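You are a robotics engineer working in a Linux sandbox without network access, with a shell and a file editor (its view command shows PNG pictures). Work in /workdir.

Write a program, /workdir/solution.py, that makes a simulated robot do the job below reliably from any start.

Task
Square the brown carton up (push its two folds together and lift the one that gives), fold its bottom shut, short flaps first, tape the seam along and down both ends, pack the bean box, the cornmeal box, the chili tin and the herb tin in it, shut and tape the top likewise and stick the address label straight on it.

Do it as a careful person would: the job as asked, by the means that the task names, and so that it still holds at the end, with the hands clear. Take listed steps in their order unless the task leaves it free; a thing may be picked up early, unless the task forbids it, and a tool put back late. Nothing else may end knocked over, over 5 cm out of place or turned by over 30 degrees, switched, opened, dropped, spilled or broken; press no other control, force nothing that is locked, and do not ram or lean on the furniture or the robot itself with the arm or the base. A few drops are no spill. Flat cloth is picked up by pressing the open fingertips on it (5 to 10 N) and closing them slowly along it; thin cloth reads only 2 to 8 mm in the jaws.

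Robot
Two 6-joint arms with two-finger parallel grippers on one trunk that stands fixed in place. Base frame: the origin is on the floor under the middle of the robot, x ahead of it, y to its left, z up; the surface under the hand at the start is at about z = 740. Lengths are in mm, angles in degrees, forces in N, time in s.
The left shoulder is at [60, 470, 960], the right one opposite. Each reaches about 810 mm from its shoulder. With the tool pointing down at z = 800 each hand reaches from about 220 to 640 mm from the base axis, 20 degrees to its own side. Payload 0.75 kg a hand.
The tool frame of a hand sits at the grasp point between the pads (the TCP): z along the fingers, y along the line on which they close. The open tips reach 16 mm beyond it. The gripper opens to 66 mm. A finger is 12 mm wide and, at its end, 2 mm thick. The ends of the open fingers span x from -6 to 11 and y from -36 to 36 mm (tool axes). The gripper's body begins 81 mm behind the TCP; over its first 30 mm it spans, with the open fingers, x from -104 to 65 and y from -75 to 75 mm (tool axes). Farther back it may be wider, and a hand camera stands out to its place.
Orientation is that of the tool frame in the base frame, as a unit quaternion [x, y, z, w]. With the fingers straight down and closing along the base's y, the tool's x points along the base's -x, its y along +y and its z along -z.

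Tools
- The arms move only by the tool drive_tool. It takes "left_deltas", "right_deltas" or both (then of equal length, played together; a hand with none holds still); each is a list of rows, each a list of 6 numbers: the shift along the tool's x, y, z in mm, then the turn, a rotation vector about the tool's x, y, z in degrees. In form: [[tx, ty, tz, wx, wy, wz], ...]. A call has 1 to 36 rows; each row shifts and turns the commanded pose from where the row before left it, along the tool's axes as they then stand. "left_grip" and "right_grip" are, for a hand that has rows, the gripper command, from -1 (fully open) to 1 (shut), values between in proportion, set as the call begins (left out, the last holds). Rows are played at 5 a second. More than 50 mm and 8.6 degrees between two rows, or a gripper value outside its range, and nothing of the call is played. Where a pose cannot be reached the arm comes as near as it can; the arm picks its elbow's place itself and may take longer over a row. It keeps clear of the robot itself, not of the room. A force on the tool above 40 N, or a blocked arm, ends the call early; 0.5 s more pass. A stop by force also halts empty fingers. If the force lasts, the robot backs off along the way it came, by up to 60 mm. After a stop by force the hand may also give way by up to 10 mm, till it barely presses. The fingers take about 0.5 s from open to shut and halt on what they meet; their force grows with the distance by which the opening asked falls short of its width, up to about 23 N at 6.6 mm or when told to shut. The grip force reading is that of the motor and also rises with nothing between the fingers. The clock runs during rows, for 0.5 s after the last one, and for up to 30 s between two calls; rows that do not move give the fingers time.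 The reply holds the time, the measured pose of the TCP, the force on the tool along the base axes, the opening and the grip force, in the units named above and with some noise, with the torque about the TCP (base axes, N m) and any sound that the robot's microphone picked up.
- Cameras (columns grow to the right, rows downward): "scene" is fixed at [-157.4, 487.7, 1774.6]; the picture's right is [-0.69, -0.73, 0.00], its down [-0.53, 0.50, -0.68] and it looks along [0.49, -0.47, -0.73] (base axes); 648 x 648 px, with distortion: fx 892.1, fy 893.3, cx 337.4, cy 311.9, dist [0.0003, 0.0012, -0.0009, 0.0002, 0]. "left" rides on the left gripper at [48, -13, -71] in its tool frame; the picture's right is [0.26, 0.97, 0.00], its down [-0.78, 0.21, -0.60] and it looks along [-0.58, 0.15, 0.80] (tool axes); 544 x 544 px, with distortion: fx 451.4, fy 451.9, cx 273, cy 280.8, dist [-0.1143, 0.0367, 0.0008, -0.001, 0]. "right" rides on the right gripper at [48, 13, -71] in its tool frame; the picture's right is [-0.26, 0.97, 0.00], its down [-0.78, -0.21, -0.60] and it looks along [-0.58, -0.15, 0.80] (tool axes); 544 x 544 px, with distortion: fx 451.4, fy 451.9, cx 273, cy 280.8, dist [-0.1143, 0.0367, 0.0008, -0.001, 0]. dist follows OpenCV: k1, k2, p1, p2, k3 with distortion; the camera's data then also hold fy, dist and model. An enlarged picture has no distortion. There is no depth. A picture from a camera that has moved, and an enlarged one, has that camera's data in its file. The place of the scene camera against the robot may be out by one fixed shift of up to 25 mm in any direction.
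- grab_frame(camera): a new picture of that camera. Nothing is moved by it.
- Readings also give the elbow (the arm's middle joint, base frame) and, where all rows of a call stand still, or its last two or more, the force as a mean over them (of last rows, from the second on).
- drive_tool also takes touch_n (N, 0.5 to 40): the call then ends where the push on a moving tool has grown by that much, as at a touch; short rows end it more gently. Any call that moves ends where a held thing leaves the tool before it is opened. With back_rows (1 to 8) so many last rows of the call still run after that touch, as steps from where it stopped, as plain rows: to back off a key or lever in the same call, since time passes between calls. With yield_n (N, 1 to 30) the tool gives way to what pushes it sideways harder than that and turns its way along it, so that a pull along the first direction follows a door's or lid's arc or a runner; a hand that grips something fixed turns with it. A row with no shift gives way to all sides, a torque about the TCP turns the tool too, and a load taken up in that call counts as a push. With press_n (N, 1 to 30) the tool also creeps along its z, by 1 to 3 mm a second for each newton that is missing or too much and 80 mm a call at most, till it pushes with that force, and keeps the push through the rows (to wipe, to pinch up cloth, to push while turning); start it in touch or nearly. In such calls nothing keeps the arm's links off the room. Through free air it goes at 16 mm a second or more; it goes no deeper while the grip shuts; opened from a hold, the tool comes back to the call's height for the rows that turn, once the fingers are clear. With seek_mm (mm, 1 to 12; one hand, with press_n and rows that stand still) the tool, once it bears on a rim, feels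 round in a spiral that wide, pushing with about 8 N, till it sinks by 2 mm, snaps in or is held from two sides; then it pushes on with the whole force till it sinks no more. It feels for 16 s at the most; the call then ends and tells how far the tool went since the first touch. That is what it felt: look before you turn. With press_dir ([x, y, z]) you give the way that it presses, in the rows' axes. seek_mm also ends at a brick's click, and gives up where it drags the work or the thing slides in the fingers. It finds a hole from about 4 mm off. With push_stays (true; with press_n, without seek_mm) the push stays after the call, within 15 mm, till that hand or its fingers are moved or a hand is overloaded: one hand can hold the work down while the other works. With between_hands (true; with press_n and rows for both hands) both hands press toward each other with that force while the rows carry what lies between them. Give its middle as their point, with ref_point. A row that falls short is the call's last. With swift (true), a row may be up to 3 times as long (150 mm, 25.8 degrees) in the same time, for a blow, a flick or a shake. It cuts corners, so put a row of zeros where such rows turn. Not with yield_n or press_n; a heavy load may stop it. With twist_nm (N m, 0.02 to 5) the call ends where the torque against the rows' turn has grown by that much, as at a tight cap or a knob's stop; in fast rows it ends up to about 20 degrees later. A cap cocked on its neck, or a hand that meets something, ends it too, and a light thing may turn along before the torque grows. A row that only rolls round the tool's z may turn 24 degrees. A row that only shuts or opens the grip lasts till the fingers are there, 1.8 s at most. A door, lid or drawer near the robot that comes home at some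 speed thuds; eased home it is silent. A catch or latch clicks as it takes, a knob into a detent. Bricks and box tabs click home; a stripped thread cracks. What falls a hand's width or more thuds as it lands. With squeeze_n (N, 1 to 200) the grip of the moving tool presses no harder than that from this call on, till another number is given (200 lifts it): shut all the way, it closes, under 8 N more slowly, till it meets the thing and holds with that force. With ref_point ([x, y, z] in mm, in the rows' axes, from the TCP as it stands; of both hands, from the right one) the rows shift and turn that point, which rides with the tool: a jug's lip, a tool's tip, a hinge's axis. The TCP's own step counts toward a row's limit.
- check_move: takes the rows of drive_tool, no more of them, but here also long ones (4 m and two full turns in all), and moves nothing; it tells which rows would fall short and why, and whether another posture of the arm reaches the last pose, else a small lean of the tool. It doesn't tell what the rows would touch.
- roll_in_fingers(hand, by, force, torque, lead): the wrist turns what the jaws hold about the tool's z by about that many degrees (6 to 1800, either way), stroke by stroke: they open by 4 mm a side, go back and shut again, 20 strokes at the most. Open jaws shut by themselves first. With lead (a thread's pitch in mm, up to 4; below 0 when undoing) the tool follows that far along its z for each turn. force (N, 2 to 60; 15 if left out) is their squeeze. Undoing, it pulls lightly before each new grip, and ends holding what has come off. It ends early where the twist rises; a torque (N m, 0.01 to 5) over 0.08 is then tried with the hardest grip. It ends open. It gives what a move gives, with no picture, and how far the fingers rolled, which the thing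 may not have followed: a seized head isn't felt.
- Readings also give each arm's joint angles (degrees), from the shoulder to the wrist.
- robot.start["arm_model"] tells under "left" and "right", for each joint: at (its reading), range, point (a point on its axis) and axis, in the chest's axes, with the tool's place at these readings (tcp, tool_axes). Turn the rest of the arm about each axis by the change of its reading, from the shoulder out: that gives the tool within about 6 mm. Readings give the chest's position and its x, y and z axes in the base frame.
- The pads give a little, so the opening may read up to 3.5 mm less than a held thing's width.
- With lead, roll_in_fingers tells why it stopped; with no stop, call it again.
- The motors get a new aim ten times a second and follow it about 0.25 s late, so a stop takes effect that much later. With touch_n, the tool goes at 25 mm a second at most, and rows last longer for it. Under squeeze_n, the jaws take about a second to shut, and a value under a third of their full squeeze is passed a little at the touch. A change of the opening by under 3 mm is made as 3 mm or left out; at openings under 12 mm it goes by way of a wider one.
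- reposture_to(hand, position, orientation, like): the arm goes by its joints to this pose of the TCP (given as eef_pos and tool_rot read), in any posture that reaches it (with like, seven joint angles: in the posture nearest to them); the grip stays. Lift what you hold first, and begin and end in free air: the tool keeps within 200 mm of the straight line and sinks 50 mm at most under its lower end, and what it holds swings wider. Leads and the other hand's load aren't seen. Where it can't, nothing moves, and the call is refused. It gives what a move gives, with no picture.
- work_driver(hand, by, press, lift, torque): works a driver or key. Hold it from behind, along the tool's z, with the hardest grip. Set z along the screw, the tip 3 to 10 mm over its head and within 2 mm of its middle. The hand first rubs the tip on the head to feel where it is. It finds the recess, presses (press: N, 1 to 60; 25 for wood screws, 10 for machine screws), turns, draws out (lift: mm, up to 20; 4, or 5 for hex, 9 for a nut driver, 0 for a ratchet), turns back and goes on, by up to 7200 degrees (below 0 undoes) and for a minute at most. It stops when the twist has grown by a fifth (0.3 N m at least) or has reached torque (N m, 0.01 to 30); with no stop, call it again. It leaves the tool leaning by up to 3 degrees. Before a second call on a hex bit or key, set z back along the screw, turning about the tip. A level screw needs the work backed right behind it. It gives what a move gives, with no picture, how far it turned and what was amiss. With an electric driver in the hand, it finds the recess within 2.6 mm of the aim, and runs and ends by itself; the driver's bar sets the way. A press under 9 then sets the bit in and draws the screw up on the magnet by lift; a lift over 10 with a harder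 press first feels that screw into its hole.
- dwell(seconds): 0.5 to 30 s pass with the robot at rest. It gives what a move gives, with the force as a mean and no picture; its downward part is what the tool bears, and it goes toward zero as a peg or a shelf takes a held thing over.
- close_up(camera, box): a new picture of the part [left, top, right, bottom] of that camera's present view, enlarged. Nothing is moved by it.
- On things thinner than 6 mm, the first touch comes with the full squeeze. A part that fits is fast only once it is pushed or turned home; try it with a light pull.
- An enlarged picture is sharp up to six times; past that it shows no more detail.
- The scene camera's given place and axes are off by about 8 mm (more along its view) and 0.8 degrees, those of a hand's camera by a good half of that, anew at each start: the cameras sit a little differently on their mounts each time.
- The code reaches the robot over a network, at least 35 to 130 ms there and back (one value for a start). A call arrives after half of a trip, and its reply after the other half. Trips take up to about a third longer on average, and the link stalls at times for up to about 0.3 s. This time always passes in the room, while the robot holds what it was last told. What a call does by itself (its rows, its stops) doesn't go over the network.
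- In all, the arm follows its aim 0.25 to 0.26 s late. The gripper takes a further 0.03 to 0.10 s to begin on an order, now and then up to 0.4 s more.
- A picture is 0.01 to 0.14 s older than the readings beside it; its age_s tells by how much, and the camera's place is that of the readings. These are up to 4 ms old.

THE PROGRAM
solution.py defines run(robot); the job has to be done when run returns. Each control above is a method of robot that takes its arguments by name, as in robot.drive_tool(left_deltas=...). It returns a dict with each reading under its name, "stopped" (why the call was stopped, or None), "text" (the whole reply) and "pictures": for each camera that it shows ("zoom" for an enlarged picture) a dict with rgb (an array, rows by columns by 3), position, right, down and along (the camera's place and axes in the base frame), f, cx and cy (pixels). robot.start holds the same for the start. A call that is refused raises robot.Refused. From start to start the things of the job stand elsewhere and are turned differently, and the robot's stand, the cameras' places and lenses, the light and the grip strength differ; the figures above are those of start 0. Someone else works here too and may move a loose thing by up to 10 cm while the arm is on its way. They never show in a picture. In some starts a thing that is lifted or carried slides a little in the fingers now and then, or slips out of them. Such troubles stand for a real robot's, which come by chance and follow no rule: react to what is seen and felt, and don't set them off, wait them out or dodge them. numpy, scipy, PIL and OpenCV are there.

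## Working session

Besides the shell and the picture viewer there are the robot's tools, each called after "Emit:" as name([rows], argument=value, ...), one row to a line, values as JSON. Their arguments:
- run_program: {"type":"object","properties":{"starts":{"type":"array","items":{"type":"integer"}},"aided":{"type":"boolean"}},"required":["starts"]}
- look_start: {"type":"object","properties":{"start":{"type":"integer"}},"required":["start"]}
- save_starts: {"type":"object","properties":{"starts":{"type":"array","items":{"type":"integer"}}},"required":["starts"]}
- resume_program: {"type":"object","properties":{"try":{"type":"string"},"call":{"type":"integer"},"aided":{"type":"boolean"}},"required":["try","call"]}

Start 0 reads:
time: 0.0
left_eef_pos: [334.5, 115.1, 1049.7]
left_tool_rot: [0.002, 1.0, 0.009, -0.007]
left_ft_force: [-0.1, -0.2, -0.4]
left_moment: [-0.01, -0.04, -0.01]
left_opening: 66.0
left_grip_force: 0.2
left_joint angles: [52.3, 19.0, 0.0, 66.2, 0.0, 96.1, 52.1]
left_elbow: [154.0, 348.0, 1224.2]
right_eef_pos: [334.2, -113.4, 1001.6]
right_tool_rot: [-0.003, 1.0, -0.009, -0.007]
right_ft_force: [-0.5, 0.6, -0.4]
right_moment: [0.0, -0.01, 0.01]
right_opening: 66.0
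right_grip_force: 0.0
right_joint angles: [52.4, 19.2, 0.0, 75.1, 0.0, 87.0, 52.1]
right_elbow: [154.0, -347.0, 1223.9]
chest position: [-0.2, 0.0, 960.0]
chest axes: [[1.0, 0.0, 0.0], [0.0, 1.0, 0.0], [0.0, 0.0, 1.0]]
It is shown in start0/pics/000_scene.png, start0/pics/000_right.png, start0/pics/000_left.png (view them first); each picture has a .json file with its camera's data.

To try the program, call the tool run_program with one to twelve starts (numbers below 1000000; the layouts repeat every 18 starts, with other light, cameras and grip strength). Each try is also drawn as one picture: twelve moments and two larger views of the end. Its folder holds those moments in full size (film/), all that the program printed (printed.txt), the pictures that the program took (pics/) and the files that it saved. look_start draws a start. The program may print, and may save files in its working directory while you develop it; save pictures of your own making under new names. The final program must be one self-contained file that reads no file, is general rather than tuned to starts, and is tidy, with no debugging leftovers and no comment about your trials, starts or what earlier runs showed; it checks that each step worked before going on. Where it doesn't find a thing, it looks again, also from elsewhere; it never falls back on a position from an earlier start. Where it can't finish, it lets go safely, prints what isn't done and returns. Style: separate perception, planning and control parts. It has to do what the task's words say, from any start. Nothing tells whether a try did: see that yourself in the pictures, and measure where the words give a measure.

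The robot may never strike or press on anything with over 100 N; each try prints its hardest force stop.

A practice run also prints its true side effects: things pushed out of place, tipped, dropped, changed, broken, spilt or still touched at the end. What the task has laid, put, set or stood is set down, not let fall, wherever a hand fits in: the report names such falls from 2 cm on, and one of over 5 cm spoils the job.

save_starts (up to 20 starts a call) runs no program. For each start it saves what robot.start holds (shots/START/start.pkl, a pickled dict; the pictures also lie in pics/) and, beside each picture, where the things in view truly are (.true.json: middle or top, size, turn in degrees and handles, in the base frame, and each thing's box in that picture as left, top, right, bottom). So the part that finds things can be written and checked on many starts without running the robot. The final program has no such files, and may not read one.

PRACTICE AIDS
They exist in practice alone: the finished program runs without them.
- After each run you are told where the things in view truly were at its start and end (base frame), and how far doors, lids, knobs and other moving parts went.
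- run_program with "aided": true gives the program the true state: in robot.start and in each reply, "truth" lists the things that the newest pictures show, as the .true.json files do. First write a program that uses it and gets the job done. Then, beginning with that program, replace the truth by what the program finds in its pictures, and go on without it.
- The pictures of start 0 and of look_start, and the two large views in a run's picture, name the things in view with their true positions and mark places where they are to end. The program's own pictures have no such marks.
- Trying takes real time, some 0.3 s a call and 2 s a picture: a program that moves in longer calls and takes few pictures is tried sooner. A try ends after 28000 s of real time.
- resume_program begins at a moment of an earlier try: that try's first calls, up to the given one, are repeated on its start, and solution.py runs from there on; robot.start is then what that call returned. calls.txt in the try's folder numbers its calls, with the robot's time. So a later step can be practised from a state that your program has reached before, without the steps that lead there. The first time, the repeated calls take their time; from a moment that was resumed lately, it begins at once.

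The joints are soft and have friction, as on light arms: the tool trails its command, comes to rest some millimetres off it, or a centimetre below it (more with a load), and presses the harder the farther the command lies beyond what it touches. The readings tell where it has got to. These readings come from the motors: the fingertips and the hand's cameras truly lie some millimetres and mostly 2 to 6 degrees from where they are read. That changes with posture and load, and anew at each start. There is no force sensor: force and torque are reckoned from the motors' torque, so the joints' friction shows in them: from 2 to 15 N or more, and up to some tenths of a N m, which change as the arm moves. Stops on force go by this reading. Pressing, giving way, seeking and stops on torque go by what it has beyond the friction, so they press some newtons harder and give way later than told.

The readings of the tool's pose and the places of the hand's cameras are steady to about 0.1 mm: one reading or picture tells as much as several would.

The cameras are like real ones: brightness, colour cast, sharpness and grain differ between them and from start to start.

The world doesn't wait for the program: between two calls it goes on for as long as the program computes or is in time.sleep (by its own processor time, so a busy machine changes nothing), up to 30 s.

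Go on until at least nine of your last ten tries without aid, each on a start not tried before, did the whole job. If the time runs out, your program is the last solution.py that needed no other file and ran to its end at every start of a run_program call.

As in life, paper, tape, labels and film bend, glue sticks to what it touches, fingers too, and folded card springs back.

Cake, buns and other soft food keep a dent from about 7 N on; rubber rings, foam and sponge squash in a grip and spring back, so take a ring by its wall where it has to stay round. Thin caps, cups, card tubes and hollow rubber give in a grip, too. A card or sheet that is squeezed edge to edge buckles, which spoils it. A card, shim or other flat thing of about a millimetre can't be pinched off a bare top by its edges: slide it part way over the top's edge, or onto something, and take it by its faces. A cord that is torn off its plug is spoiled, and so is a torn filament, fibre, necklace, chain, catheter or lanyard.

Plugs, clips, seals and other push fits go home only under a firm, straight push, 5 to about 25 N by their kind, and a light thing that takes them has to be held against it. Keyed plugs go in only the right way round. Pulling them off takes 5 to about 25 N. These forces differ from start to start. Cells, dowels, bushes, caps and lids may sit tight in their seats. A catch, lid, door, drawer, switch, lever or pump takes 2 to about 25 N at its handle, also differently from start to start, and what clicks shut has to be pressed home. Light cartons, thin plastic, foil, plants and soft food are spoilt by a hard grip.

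```bash
cd /workdir; ls -laR . | head -50; nproc; free -g; python3 -V; cat start0/pics/*.json
```

```text
.:
total 16
drwxr-xr-x  4 agent agent 4096 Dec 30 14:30 .
drwxr-xr-x 22 root  root  4096 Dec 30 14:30 ..
drwxr-xr-x  2 agent agent 4096 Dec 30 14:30 pics
drwxr-xr-x  3 agent agent 4096 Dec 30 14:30 start0

./pics:
total 8
drwxr-xr-x 2 agent agent 4096 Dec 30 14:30 .
drwxr-xr-x 4 agent agent 4096 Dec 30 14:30 ..

./start0:
total 12
drwxr-xr-x 3 agent agent 4096 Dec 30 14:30 .
drwxr-xr-x 4 agent agent 4096 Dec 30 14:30 ..
drwxr-xr-x 2 agent agent 4096 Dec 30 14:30 pics

./start0/pics:
total 1404
drwxr-xr-x 2 agent agent   4096 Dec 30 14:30 .
drwxr-xr-x 3 agent agent   4096 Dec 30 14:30 ..
-rw-r--r-- 1 agent agent    274 Jan  1  1970 000_left.json
-rw-r--r-- 1 agent agent 431643 Jan  1  1970 000_left.png
-rw-r--r-- 1 agent agent    276 Jan  1  1970 000_right.json
-rw-r--r-- 1 agent agent 339518 Jan  1  1970 000_right.png
-rw-r--r-- 1 agent agent    275 Jan  1  1970 000_scene.json
-rw-r--r-- 1 agent agent 643058 Jan  1  1970 000_scene.png
2
               total        used        free      shared  buff/cache   available
Mem:               3           0           3           0           0           3
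Swap:              0           0           0
Python 3.13.15
{"position": [286.3, 101.2, 1121.2], "right": [-0.2523, 0.9674, 0.0216], "down": [0.7853, 0.1917, 0.5886], "along": [0.5653, 0.1655, -0.8081], "f": 451.4, "cx": 273.0, "cy": 280.8, "fy": 451.9, "dist": [-0.1143, 0.0367, 0.0008, -0.001, 0], "model": "radial", "age_s": 0.024}{"position": [286.7, -98.9, 1073.2], "right": [0.2522, 0.9675, -0.0201], "down": [0.7852, -0.1925, 0.5885], "along": [0.5655, -0.1642, -0.8082], "f": 451.4, "cx": 273.0, "cy": 280.8, "fy": 451.9, "dist": [-0.1143, 0.0367, 0.0008, -0.001, 0], "model": "radial", "age_s": 0.034}{"position": [-157.4, 487.7, 1774.6], "right": [-0.6866, -0.727, 0.0], "down": [-0.5342, 0.5045, -0.6783], "along": [0.4931, -0.4657, -0.7348], "f": 892.1, "cx": 337.4, "cy": 311.9, "fy": 893.3, "dist": [0.0003, 0.0012, -0.0009, 0.0002, 0], "model": "radial", "age_s": 0.023}
```

View /workdir/start0/pics/000_scene.png

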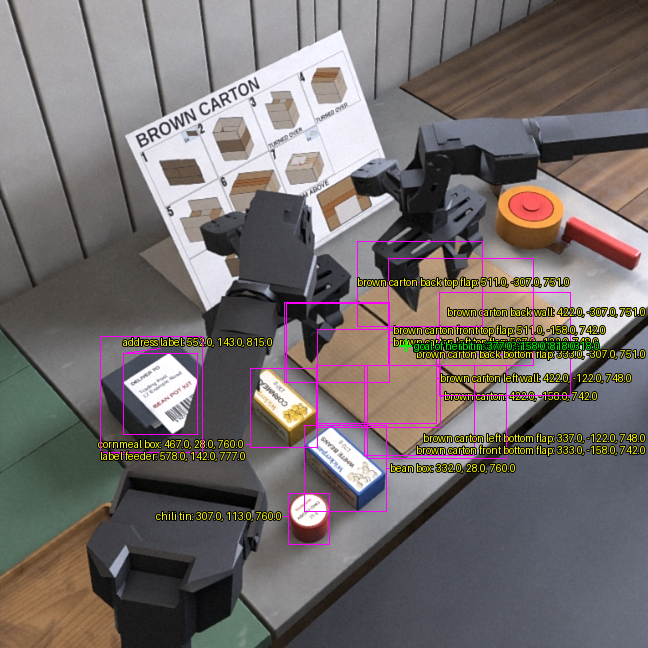

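View /workdir/start0/pics/000_left.png

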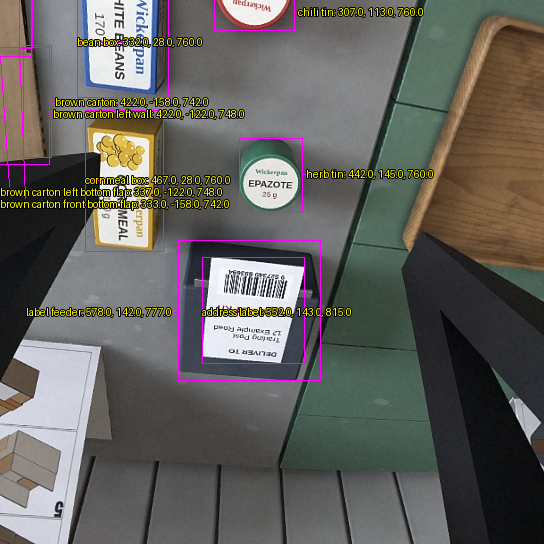

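View /workdir/start0/pics/000_right.png

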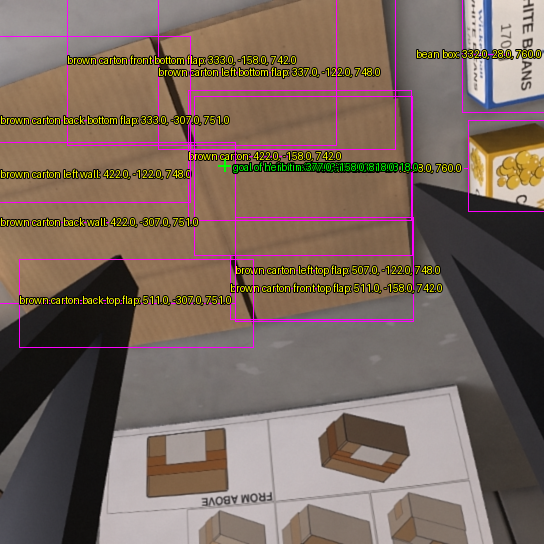

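Emit:
save_starts(starts=[0,1,2,3,4,5,6,7,8,9,10,11,12,13,14,15,16,17])

```text
shots/0: start.pkl, pics/000_scene.true.json, pics/000_right.true.json, pics/000_left.true.json
shots/1: start.pkl, pics/000_scene.true.json, pics/000_right.true.json, pics/000_left.true.json
shots/2: start.pkl, pics/000_scene.true.json, pics/000_right.true.json, pics/000_left.true.json
shots/3: start.pkl, pics/000_scene.true.json, pics/000_right.true.json, pics/000_left.true.json
shots/4: start.pkl, pics/000_scene.true.json, pics/000_right.true.json, pics/000_left.true.json
shots/5: start.pkl, pics/000_scene.true.json, pics/000_right.true.json, pics/000_left.true.json
shots/6: start.pkl, pics/000_scene.true.json, pics/000_right.true.json, pics/000_left.true.json
shots/7: start.pkl, pics/000_scene.true.json, pics/000_right.true.json, pics/000_left.true.json
shots/8: start.pkl, pics/000_scene.true.json, pics/000_right.true.json, pics/000_left.true.json
shots/9: start.pkl, pics/000_scene.true.json, pics/000_right.true.json, pics/000_left.true.json
shots/10: start.pkl, pics/000_scene.true.json, pics/000_right.true.json, pics/000_left.true.json
shots/11: start.pkl, pics/000_scene.true.json, pics/000_right.true.json, pics/000_left.true.json
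shots/12: start.pkl, pics/000_scene.true.json, pics/000_right.true.json, pics/000_left.true.json
shots/13: start.pkl, pics/000_scene.true.json, pics/000_right.true.json, pics/000_left.true.json
shots/14: start.pkl, pics/000_scene.true.json, pics/000_right.true.json, pics/000_left.true.json
shots/15: start.pkl, pics/000_scene.true.json, pics/000_right.true.json, pics/000_left.true.json
shots/16: start.pkl, pics/000_scene.true.json, pics/000_right.true.json, pics/000_left.true.json
shots/17: start.pkl, pics/000_scene.true.json, pics/000_right.true.json, pics/000_left.true.json
```

```bash
cd /workdir; ls shots/0 shots/0/pics; cat shots/0/pics/000_scene.true.json; echo; python3 -c "
import pickle
d=pickle.load(open('shots/0/start.pkl','rb'))
for k,v in d.items():
    if k=='pictures': print(k,{c:list(p.keys()) for c,p in v.items()})
    else: print(k,v)
"; pip list 2>/dev/null
```

```text
shots/0:
pics
start.pkl

shots/0/pics:
000_left.json
000_left.png
000_left.true.json
000_right.json
000_right.png
000_right.true.json
000_scene.json
000_scene.png
000_scene.true.json
{"time_s": 0.0, "things": [{"name": "brown carton", "centre": [422.0, -158.0, 742.0], "size": [220.0, 101.0, 4.0], "yaw": -90.0, "tilt": 0, "foot_top_z": [740.0, 743.0], "box": [316, 365, 440, 427]}, {"name": "bean box", "centre": [332.0, 28.0, 760.0], "size": [105.0, 50.0, 40.0], "yaw": 0.0, "tilt": 0, "foot_top_z": [740.0, 780.0], "box": [304, 425, 386, 511]}, {"name": "brown carton inside", "top": [377.0, -158.0, 818.0], "size": [208.0, 138.0], "yaw": -90.0}, {"name": "cornmeal box", "centre": [467.0, 28.0, 760.0], "size": [105.0, 50.0, 40.0], "yaw": 0.0, "tilt": 0, "foot_top_z": [740.0, 780.0], "box": [250, 368, 317, 447]}, {"name": "chili tin", "centre": [307.0, 113.0, 760.0], "size": [50.0, 50.0, 40.0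], "yaw": -90.0, "tilt": 0, "foot_top_z": [740.0, 780.0], "box": [288, 493, 329, 544]}, {"name": "herb tin", "centre": [442.0, 145.0, 760.0], "size": [50.0, 50.0, 40.0], "yaw": 95.0, "tilt": 0, "foot_top_z": [740.0, 780.0]}, {"name": "address label", "centre": [552.0, 143.0, 815.0], "size": [76.0, 114.0, 0.0], "yaw": -90.0, "tilt": 0, "foot_top_z": [814.0, 816.0], "box": [123, 353, 197, 434]}, {"name": "brown carton left bottom flap", "centre": [337.0, -122.0, 748.0], "handles": [[307.0, -146.0, 749.0]], "moves": "turns", "axis": [0.0, -1.0, 0.03], "pivot": [375.0, -122.0, 748.0], "now": 0.0, "shut_open": [90.0, 0.0], "box": [364, 365, 474, 455]}, {"name": "brown carton front bottom flap", "centre": [333.0, -158.0, 742.0], "handles": [[303.0, -122.0, 742.0]], "moves": "turns", "axis": [0.0, 1.0, 0.0], "pivot": [371.0, -158.0, 742.0], "now": 0.0, "shut_open": [90.0, 0.0], "box": [367, 365, 506, 458]}, {"name": "brown carton left wall", "centre": [422.0, -122.0, 748.0], "moves": "turns", "axis": [-1.0, 0.0, 0.0], "pivot": [422.0, -197.0, 749.0], "now": 2.0, "shut_open": [90.0, 0.0], "box": [317, 329, 436, 423]}, {"name": "brown carton left top flap", "centre": [507.0, -122.0, 748.0], "handles": [[537.0, -122.0, 748.0]], "moves": "turns", "axis": [0.0, 1.0, -0.03], "pivot": [469.0, -122.0, 748.0], "now": 0.0, "shut_open": [90.0, 0.0], "box": [286, 303, 389, 382]}, {"name": "brown carton back bottom flap", "centre": [333.0, -307.0, 751.0], "handles": [[303.0, -343.0, 751.0]], "moves": "turns", "axis": [0.0, -1.0, 0.0], "pivot": [371.0, -307.0, 751.0], "now": 0.0, "shut_open": [90.0, 0.0], "box": [439, 292, 570, 395]}, {"name": "brown carton front top flap", "centre": [511.0, -158.0, 742.0], "handles": [[541.0, -158.0, 742.0]], "moves": "turns", "axis": [0.0, -1.0, 0.0], "pivot":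 [473.0, -158.0, 742.0], "now": 0.0, "shut_open": [90.0, 0.0], "box": [284, 302, 389, 382]}, {"name": "brown carton back wall", "centre": [422.0, -307.0, 751.0], "moves": "turns", "axis": [-1.0, 0.0, 0.0], "pivot": [422.0, -417.0, 749.0], "now": 178.0, "shut_open": [90.0, 0.0], "box": [388, 258, 533, 365]}, {"name": "brown carton back top flap", "centre": [511.0, -307.0, 751.0], "handles": [[541.0, -307.0, 751.0]], "moves": "turns", "axis": [0.0, 1.0, 0.0], "pivot": [473.0, -307.0, 751.0], "now": 0.0, "shut_open": [90.0, 0.0], "box": [357, 241, 482, 326]}, {"name": "label feeder", "centre": [578.0, 142.0, 777.0], "size": [120.0, 118.0, 75.0], "yaw": -90.0, "tilt": 0, "foot_top_z": [740.0, 815.0], "box": [100, 336, 202, 452]}]}
stopped None
text time: 0.0
left_eef_pos: [334.5, 115.1, 1049.7]
left_tool_rot: [0.002, 1.0, 0.009, -0.007]
left_ft_force: [-0.1, -0.2, -0.4]
left_moment: [-0.01, -0.04, -0.01]
left_opening: 66.0
left_grip_force: 0.2
left_joint angles: [52.3, 19.0, 0.0, 66.2, 0.0, 96.1, 52.1]
left_elbow: [154.0, 348.0, 1224.2]
right_eef_pos: [334.2, -113.4, 1001.6]
right_tool_rot: [-0.003, 1.0, -0.009, -0.007]
right_ft_force: [-0.5, 0.6, -0.4]
right_moment: [0.0, -0.01, 0.01]
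right_opening: 66.0
right_grip_force: 0.0
right_joint angles: [52.4, 19.2, 0.0, 75.1, 0.0, 87.0, 52.1]
right_elbow: [154.0, -347.0, 1223.9]
chest position: [-0.2, 0.0, 960.0]
chest axes: [[1.0, 0.0, 0.0], [0.0, 1.0, 0.0], [0.0, 0.0, 1.0]]
time 0.0
left_eef_pos [334.5, 115.1, 1049.7]
left_tool_rot [0.002, 1.0, 0.009, -0.007]
left_ft_force [-0.1, -0.2, -0.4]
left_moment [-0.01, -0.04, -0.01]
left_opening 66.0
left_grip_force 0.2
left_joint angles [52.3, 19.0, 0.0, 66.2, 0.0, 96.1, 52.1]
left_elbow [154.0, 348.0, 1224.2]
right_eef_pos [334.2, -113.4, 1001.6]
right_tool_rot [-0.003, 1.0, -0.009, -0.007]
right_ft_force [-0.5, 0.6, -0.4]
right_moment [0.0, -0.01, 0.01]
right_opening 66.0
right_grip_force 0.0
right_joint angles [52.4, 19.2, 0.0, 75.1, 0.0, 87.0, 52.1]
right_elbow [154.0, -347.0, 1223.9]
chest position [-0.2, 0.0, 960.0]
chest axes [[1.0, 0.0, 0.0], [0.0, 1.0, 0.0], [0.0, 0.0, 1.0]]
pictures {'scene': ['position', 'right', 'down', 'along', 'f', 'cx', 'cy', 'fy', 'dist', 'model', 'age_s', 'rgb'], 'right': ['position', 'right', 'down', 'along', 'f', 'cx', 'cy', 'fy', 'dist', 'model', 'age_s', 'rgb'], 'left': ['position', 'right', 'down', 'along', 'f', 'cx', 'cy', 'fy', 'dist', 'model', 'age_s', 'rgb']}
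arm_model {'left': {'at': [52.28, 19.03, 0.0, 66.16, 0.02, 96.13, 52.07], 'range': [[-175.0, 175.0], [-104.0, 70.0], [0.0, 0.0], [2.0, 178.0], [-175.0, 175.0], [-105.0, 126.0], [-175.0, 175.0]], 'point': [[60.0, 470.0, -48.0], [60.0, 470.0, 0.0], [60.0, 470.0, 0.0], [154.3, 348.1, 264.2], [276.2, 190.5, 281.0], [337.2, 111.6, 289.4], [335.7, 113.5, 184.6]], 'axis': [[0.0, 0.0, -1.0], [0.791, 0.6118, 0.0], [0.0, 0.0, 0.0], [0.791, 0.6118, 0.0], [-0.6096, 0.7882, -0.0839], [0.791, 0.6118, -0.0003], [0.0143, -0.018, 0.9997]], 'slides': [False, False, False, False, False, False, False], 'tcp': [334.4, 115.2, 89.7], 'tool_axes': [[-0.9999, 0.0028, 0.0136], [0.0031, 0.9998, 0.0179], [-0.0135, 0.018, -0.9997]]}, 'right': {'at': [52.44, 19.22, 0.0, 75.07, 0.04, 86.98, 52.11], 'range': [[-175.0, 175.0], [-104.0, 70.0], [0.0, 0.0], [2.0, 178.0], [-175.0, 175.0], [-105.0, 126.0], [-175.0, 175.0]], 'point': [[60.0, -470.0, -48.1], [60.0, -470.0, 0.0], [60.0, -470.0, 0.0], [154.5, -347.1, 263.7], [276.1, -189.0, 248.7], [336.8, -110.0, 241.3], [335.4, -111.8, 136.6]], 'axis': [[0.0, 0.0, 1.0], [-0.7927, 0.6096, 0.0], [0.0, 0.0, 0.0], [-0.7927, 0.6096, 0.0], [0.6079, 0.7905, -0.0747], [-0.7927, 0.6096, 0.0008], [-0.0141, -0.017, -0.9998]], 'slides': [False, False, False, False, False, False, False], 'tcp': [334.1, -113.4, 41.6], 'tool_axes': [[-0.9999, -0.0048, 0.0133], [-0.0051, 0.9998, -0.017], [-0.0133, -0.017, -0.9998]]}}
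```

```bash
cd /workdir; python3 -c "
import pickle,numpy as np,cv2,json
ims=[]
for s in range(18):
    d=pickle.load(open(f'shots/{s}/start.pkl','rb'))
    im=d['pictures']['scene']['rgb'][:,:,::-1].copy()
    cv2.putText(im,str(s),(5,30),0,1,(0,0,255),2)
    ims.append(im)
    print(s,im.shape,d['pictures']['scene']['position'],d['pictures']['scene']['along'],d['left_eef_pos'],d['right_eef_pos'],d['chest position'])
for k in range(3):
    cv2.imwrite(f'pics/ov{k}.jpg',np.vstack([np.hstack(ims[6*k:6*k+3]),np.hstack(ims[6*k+3:6*k+6])]))
for s in range(18):
    T={}
    for c in ['scene','left','right']:
        for t in json.load(open(f'shots/{s}/pics/000_{c}.true.json'))['things']: T[t['name']]=t
    print(s,'; '.join(f\"{n} {[int(x) for x in t.get('centre',t.get('top'))]} {[int(x) for x in t.get('size')]} {t['yaw']:.0f}\" for n,t in T.items() if 'size' in t))
"
```

```text
0 (648, 648, 3) [-157.4  487.7 1774.6] [ 0.4931 -0.4657 -0.7348] [334.5, 115.1, 1049.7] [334.2, -113.4, 1001.6] [-0.2, 0.0, 960.0]
1 (648, 648, 3) [-158.7  437.7 1818.9] [ 0.4508 -0.4324 -0.7809] [332.0, 120.7, 984.9] [398.9, -262.4, 1012.1] [-0.1, 0.1, 960.3]
2 (648, 648, 3) [ 268.2 -762.3 1431.1] [ 0.1738  0.7334 -0.6573] [304.6, 180.7, 1070.3] [329.1, -127.3, 1045.9] [0.1, 0.1, 960.0]
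3 (648, 648, 3) [ 258.1 -629.9 1567.3] [ 0.1934  0.6091 -0.7692] [355.5, 221.2, 1040.8] [331.6, -119.9, 1030.3] [0.0, 0.0, 960.0]
4 (648, 648, 3) [ 231.4 -862.2 1424.1] [ 0.2117  0.7523 -0.6239] [340.7, 93.9, 1023.6] [359.0, -213.1, 1055.9] [0.0, -0.1, 960.2]
5 (648, 648, 3) [  66.7  251.9 1530.8] [ 0.4157 -0.4808 -0.772 ] [344.1, 75.7, 981.1] [352.5, -279.1, 991.5] [-0.0, -0.2, 960.1]
6 (648, 648, 3) [ 287.9 -669.3 1507.4] [ 0.0831  0.6503 -0.7551] [321.5, 147.6, 1036.4] [328.6, -128.5, 1023.7] [-0.0, 0.3, 959.9]
7 (648, 648, 3) [  95.3 -780.3 1405. ] [ 0.4582  0.6754 -0.5778] [322.7, 145.2, 1038.8] [325.6, -137.1, 990.9] [-0.0, -0.1, 960.0]
8 (648, 648, 3) [ 248.3 -730.4 1374.8] [ 0.2028  0.7502 -0.6293] [404.3, 255.5, 1041.1] [271.5, -99.2, 1073.9] [-0.1, 0.2, 960.0]
9 (648, 648, 3) [ 163.6 -789.4 1461.9] [ 0.315   0.6765 -0.6656] [283.4, 58.6, 1068.5] [301.6, -185.9, 1078.1] [0.1, 0.2, 960.2]
10 (648, 648, 3) [  -7.3  240.2 1593.2] [ 0.3889 -0.3735 -0.8422] [313.7, 164.5, 1050.6] [323.7, -140.7, 1028.3] [-0.1, 0.1, 960.1]
11 (648, 648, 3) [ -97.8  409.  1378.3] [ 0.6018 -0.5272 -0.5999] [453.2, 257.4, 973.3] [326.1, -134.5, 1010.6] [-0.0, -0.0, 960.1]
12 (648, 648, 3) [   8.3 -769.3 1405.9] [ 0.3638  0.7234 -0.5867] [340.4, 93.2, 1004.0] [355.8, -265.9, 1031.4] [0.1, 0.1, 959.8]
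13 (648, 648, 3) [-544.9 -960.1 1835.7] [ 0.568   0.5913 -0.5725] [385.6, 334.0, 1026.1] [343.3, -79.0, 996.8] [-0.1, -0.0, 960.0]
14 (648, 648, 3) [  36.3 -833.2 1395.9] [ 0.3647  0.7108 -0.6015] [351.0, 25.7, 970.1] [470.1, -335.1, 980.6] [0.0, 0.1, 959.9]
15 (648, 648, 3) [-463.5 -733.2 2123.8] [ 0.4943  0.455  -0.7407] [437.8, 371.5, 1011.9] [285.3, -34.3, 946.2] [0.0, -0.1, 959.9]
16 (648, 648, 3) [ 275.4 -647.3 1588.6] [ 0.2348  0.538  -0.8096] [325.0, 139.6, 1008.9] [264.5, -117.0, 1067.3] [-0.0, -0.0, 960.1]
17 (648, 648, 3) [ 254.3 -646.4 1583.1] [ 0.1242  0.5939 -0.7949] [268.6, 109.2, 1076.3] [314.8, -160.4, 1069.5] [0.1, -0.0, 959.8]
0 brown carton [422, -158, 742] [220, 101, 4] -90; bean box [332, 28, 760] [105, 50, 40] 0; brown carton inside [377, -158, 818] [208, 138] -90; cornmeal box [467, 28, 760] [105, 50, 40] 0; chili tin [307, 113, 760] [50, 50, 40] -90; herb tin [442, 145, 760] [50, 50, 40] 95; address label [552, 143, 815] [76, 114, 0] -90; label feeder [578, 142, 777] [120, 118, 75] -90
1 brown carton [365, -216, 742] [220, 101, 4] -77; bean box [518, 16, 760] [105, 50, 40] -5; brown carton inside [322, -227, 818] [208, 138] -77; cornmeal box [254, -4, 760] [105, 50, 40] 1; chili tin [287, 136, 760] [50, 50, 40] -19; herb tin [430, 96, 760] [50, 50, 40] -35; address label [535, 144, 815] [76, 114, 0] -88; label feeder [561, 145, 777] [120, 118, 75] -88
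2 brown carton [372, -157, 742] [220, 101, 4] -90; bean box [282, 28, 760] [105, 50, 40] 0; brown carton inside [327, -157, 818] [208, 138] -90; cornmeal box [417, 28, 760] [105, 50, 40] 0; chili tin [256, 201, 760] [50, 50, 40] -3; herb tin [346, 165, 760] [50, 50, 40] -170; address label [502, 143, 815] [76, 114, 0] -90; label feeder [528, 143, 777] [120, 118, 75] -90
3 brown carton [365, -110, 742] [220, 101, 4] -66; bean box [329, 82, 760] [105, 50, 40] -11; brown carton inside [325, -129, 818] [208, 138] -66; cornmeal box [521, 149, 760] [105, 50, 40] 30; chili tin [279, 164, 760] [50, 50, 40] -9; herb tin [402, 196, 760] [50, 50, 40] 37; address label [636, 141, 815] [76, 114, 0] -90
4 bean box [255, -3, 760] [105, 50, 40] -8; brown carton inside [307, -214, 818] [208, 138] -90; cornmeal box [392, -54, 760] [105, 50, 40] 1; chili tin [574, -107, 760] [50, 50, 40] -88; herb tin [253, 78, 760] [50, 50, 40] 3; address label [557, 100, 815] [76, 114, 0] -95; label feeder [583, 98, 777] [120, 118, 75] -95; wooden tray [347, 340, 752] [210, 210, 25] -90
5 brown carton [422, -258, 742] [220, 101, 4] -90; bean box [341, -88, 760] [105, 50, 40] 34; brown carton inside [377, -258, 818] [208, 138] -90; cornmeal box [589, -109, 760] [105, 50, 40] -98; chili tin [325, 66, 760] [50, 50, 40] -14; herb tin [412, 49, 760] [50, 50, 40] -84; address label [552, 43, 815] [76, 114, 0] -90; label feeder [578, 42, 777] [120, 118, 75] -90
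6 brown carton [348, -165, 742] [220, 101, 4] -91; bean box [293, 29, 760] [105, 50, 40] 0; brown carton inside [304, -164, 818] [208, 138] -91; cornmeal box [432, 4, 760] [105, 50, 40] 0; chili tin [451, 149, 760] [50, 50, 40] 173; herb tin [284, 175, 760] [50, 50, 40] 56; address label [556, 135, 815] [76, 114, 0] -112
7 brown carton [436, -179, 742] [220, 101, 4] -114; bean box [323, -5, 760] [105, 50, 40] 1; brown carton inside [395, -161, 818] [208, 138] -114; cornmeal box [574, 22, 760] [105, 50, 40] -19; chili tin [454, 194, 760] [50, 50, 40] -90; herb tin [465, 45, 760] [50, 50, 40] 145; address label [552, 143, 815] [76, 114, 0] -90
8 brown carton [358, -148, 742] [220, 101, 4] -72; bean box [332, 81, 760] [105, 50, 40] 31; brown carton inside [315, -162, 818] [208, 138] -72; cornmeal box [551, 53, 760] [105, 50, 40] -38; chili tin [286, 200, 760] [50, 50, 40] -13; herb tin [469, 187, 760] [50, 50, 40] -32; address label [573, 202, 815] [76, 114, 0] -89; label feeder [599, 202, 777] [120, 118, 75] -89; wooden tray [397, 440, 752] [210, 210, 25] -90
9 brown carton [389, -235, 742] [220, 101, 4] -118; bean box [282, -37, 760] [105, 50, 40] -14; brown carton inside [350, -214, 818] [208, 138] -118; cornmeal box [427, -15, 760] [105, 50, 40] 56; chili tin [262, 57, 760] [50, 50, 40] 108; herb tin [442, 104, 760] [50, 50, 40] -178; address label [570, 36, 815] [76, 114, 0] -102
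10 brown carton [372, -158, 742] [220, 101, 4] -90; bean box [279, 132, 760] [105, 50, 40] -108; brown carton inside [327, -158, 818] [208, 138] -90; cornmeal box [417, 28, 760] [105, 50, 40] 0; chili tin [519, -1, 760] [50, 50, 40] 60; herb tin [386, 141, 760] [50, 50, 40] -108; address label [502, 143, 815] [76, 114, 0] -90; label feeder [528, 142, 777] [120, 118, 75] -90
11 brown carton [372, -107, 742] [220, 101, 4] -90; bean box [430, 91, 760] [105, 50, 40] -176; brown carton inside [327, -107, 818] [208, 138] -90; cornmeal box [554, 62, 760] [105, 50, 40] -156; chili tin [297, 93, 760] [50, 50, 40] 0; herb tin [383, 175, 760] [50, 50, 40] -113; address label [502, 193, 815] [76, 114, 0] -90; label feeder [528, 193, 777] [120, 118, 75] -90; wooden tray [347, 440, 752] [210, 210, 25] -90
12 bean box [263, 51, 760] [105, 50, 40] -32; brown carton inside [413, -200, 818] [208, 138] -129; cornmeal box [425, 3, 760] [105, 50, 40] 179; chili tin [257, -51, 760] [50, 50, 40] 94; herb tin [534, -2, 760] [50, 50, 40] 95; address label [407, 122, 815] [76, 114, 0] -74; label feeder [432, 129, 777] [120, 118, 75] -74
13 brown carton [372, -58, 742] [220, 101, 4] -90; bean box [282, 128, 760] [105, 50, 40] 0; brown carton inside [327, -58, 818] [208, 138] -90; cornmeal box [417, 128, 760] [105, 50, 40] 0; chili tin [257, 213, 760] [50, 50, 40] -90; herb tin [383, 266, 760] [50, 50, 40] -19; address label [502, 243, 815] [76, 114, 0] -90
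14 bean box [282, -72, 760] [105, 50, 40] 0; brown carton inside [327, -258, 818] [208, 138] -90; cornmeal box [417, -72, 760] [105, 50, 40] 0; chili tin [369, 49, 760] [50, 50, 40] 23; herb tin [274, 86, 760] [50, 50, 40] -19; address label [502, 43, 815] [76, 114, 0] -90; label feeder [528, 42, 777] [120, 118, 75] -90; leaflet [731, -322, 873] [420, 193, 265] -90
15 brown carton [342, -76, 742] [220, 101, 4] -80; bean box [298, 265, 760] [105, 50, 40] 177; brown carton inside [298, -84, 818] [208, 138] -80; cornmeal box [434, 122, 760] [105, 50, 40] -8; chili tin [402, 212, 760] [50, 50, 40] 82; herb tin [252, 125, 760] [50, 50, 40] -163; address label [568, 138, 815] [76, 114, 0] -65; wooden tray [347, 440, 752] [210, 210, 25] -90
16 brown carton [422, -208, 742] [220, 101, 4] -90; bean box [332, -22, 760] [105, 50, 40] 0; brown carton inside [377, -208, 818] [208, 138] -90; cornmeal box [482, -36, 760] [105, 50, 40] -82; chili tin [333, 154, 760] [50, 50, 40] -84; herb tin [457, 143, 760] [50, 50, 40] 130; address label [552, 93, 815] [76, 114, 0] -90; wooden tray [397, 340, 752] [210, 210, 25] -90; label feeder [578, 92, 777] [120, 118, 75] -90
17 brown carton [416, -167, 742] [220, 101, 4] -104; bean box [264, 9, 760] [105, 50, 40] 3; brown carton inside [373, -157, 818] [208, 138] -104; cornmeal box [405, 50, 760] [105, 50, 40] -48; chili tin [236, 88, 760] [50, 50, 40] -80; herb tin [397, 164, 760] [50, 50, 40] -154; address label [548, 90, 815] [76, 114, 0] -105
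```

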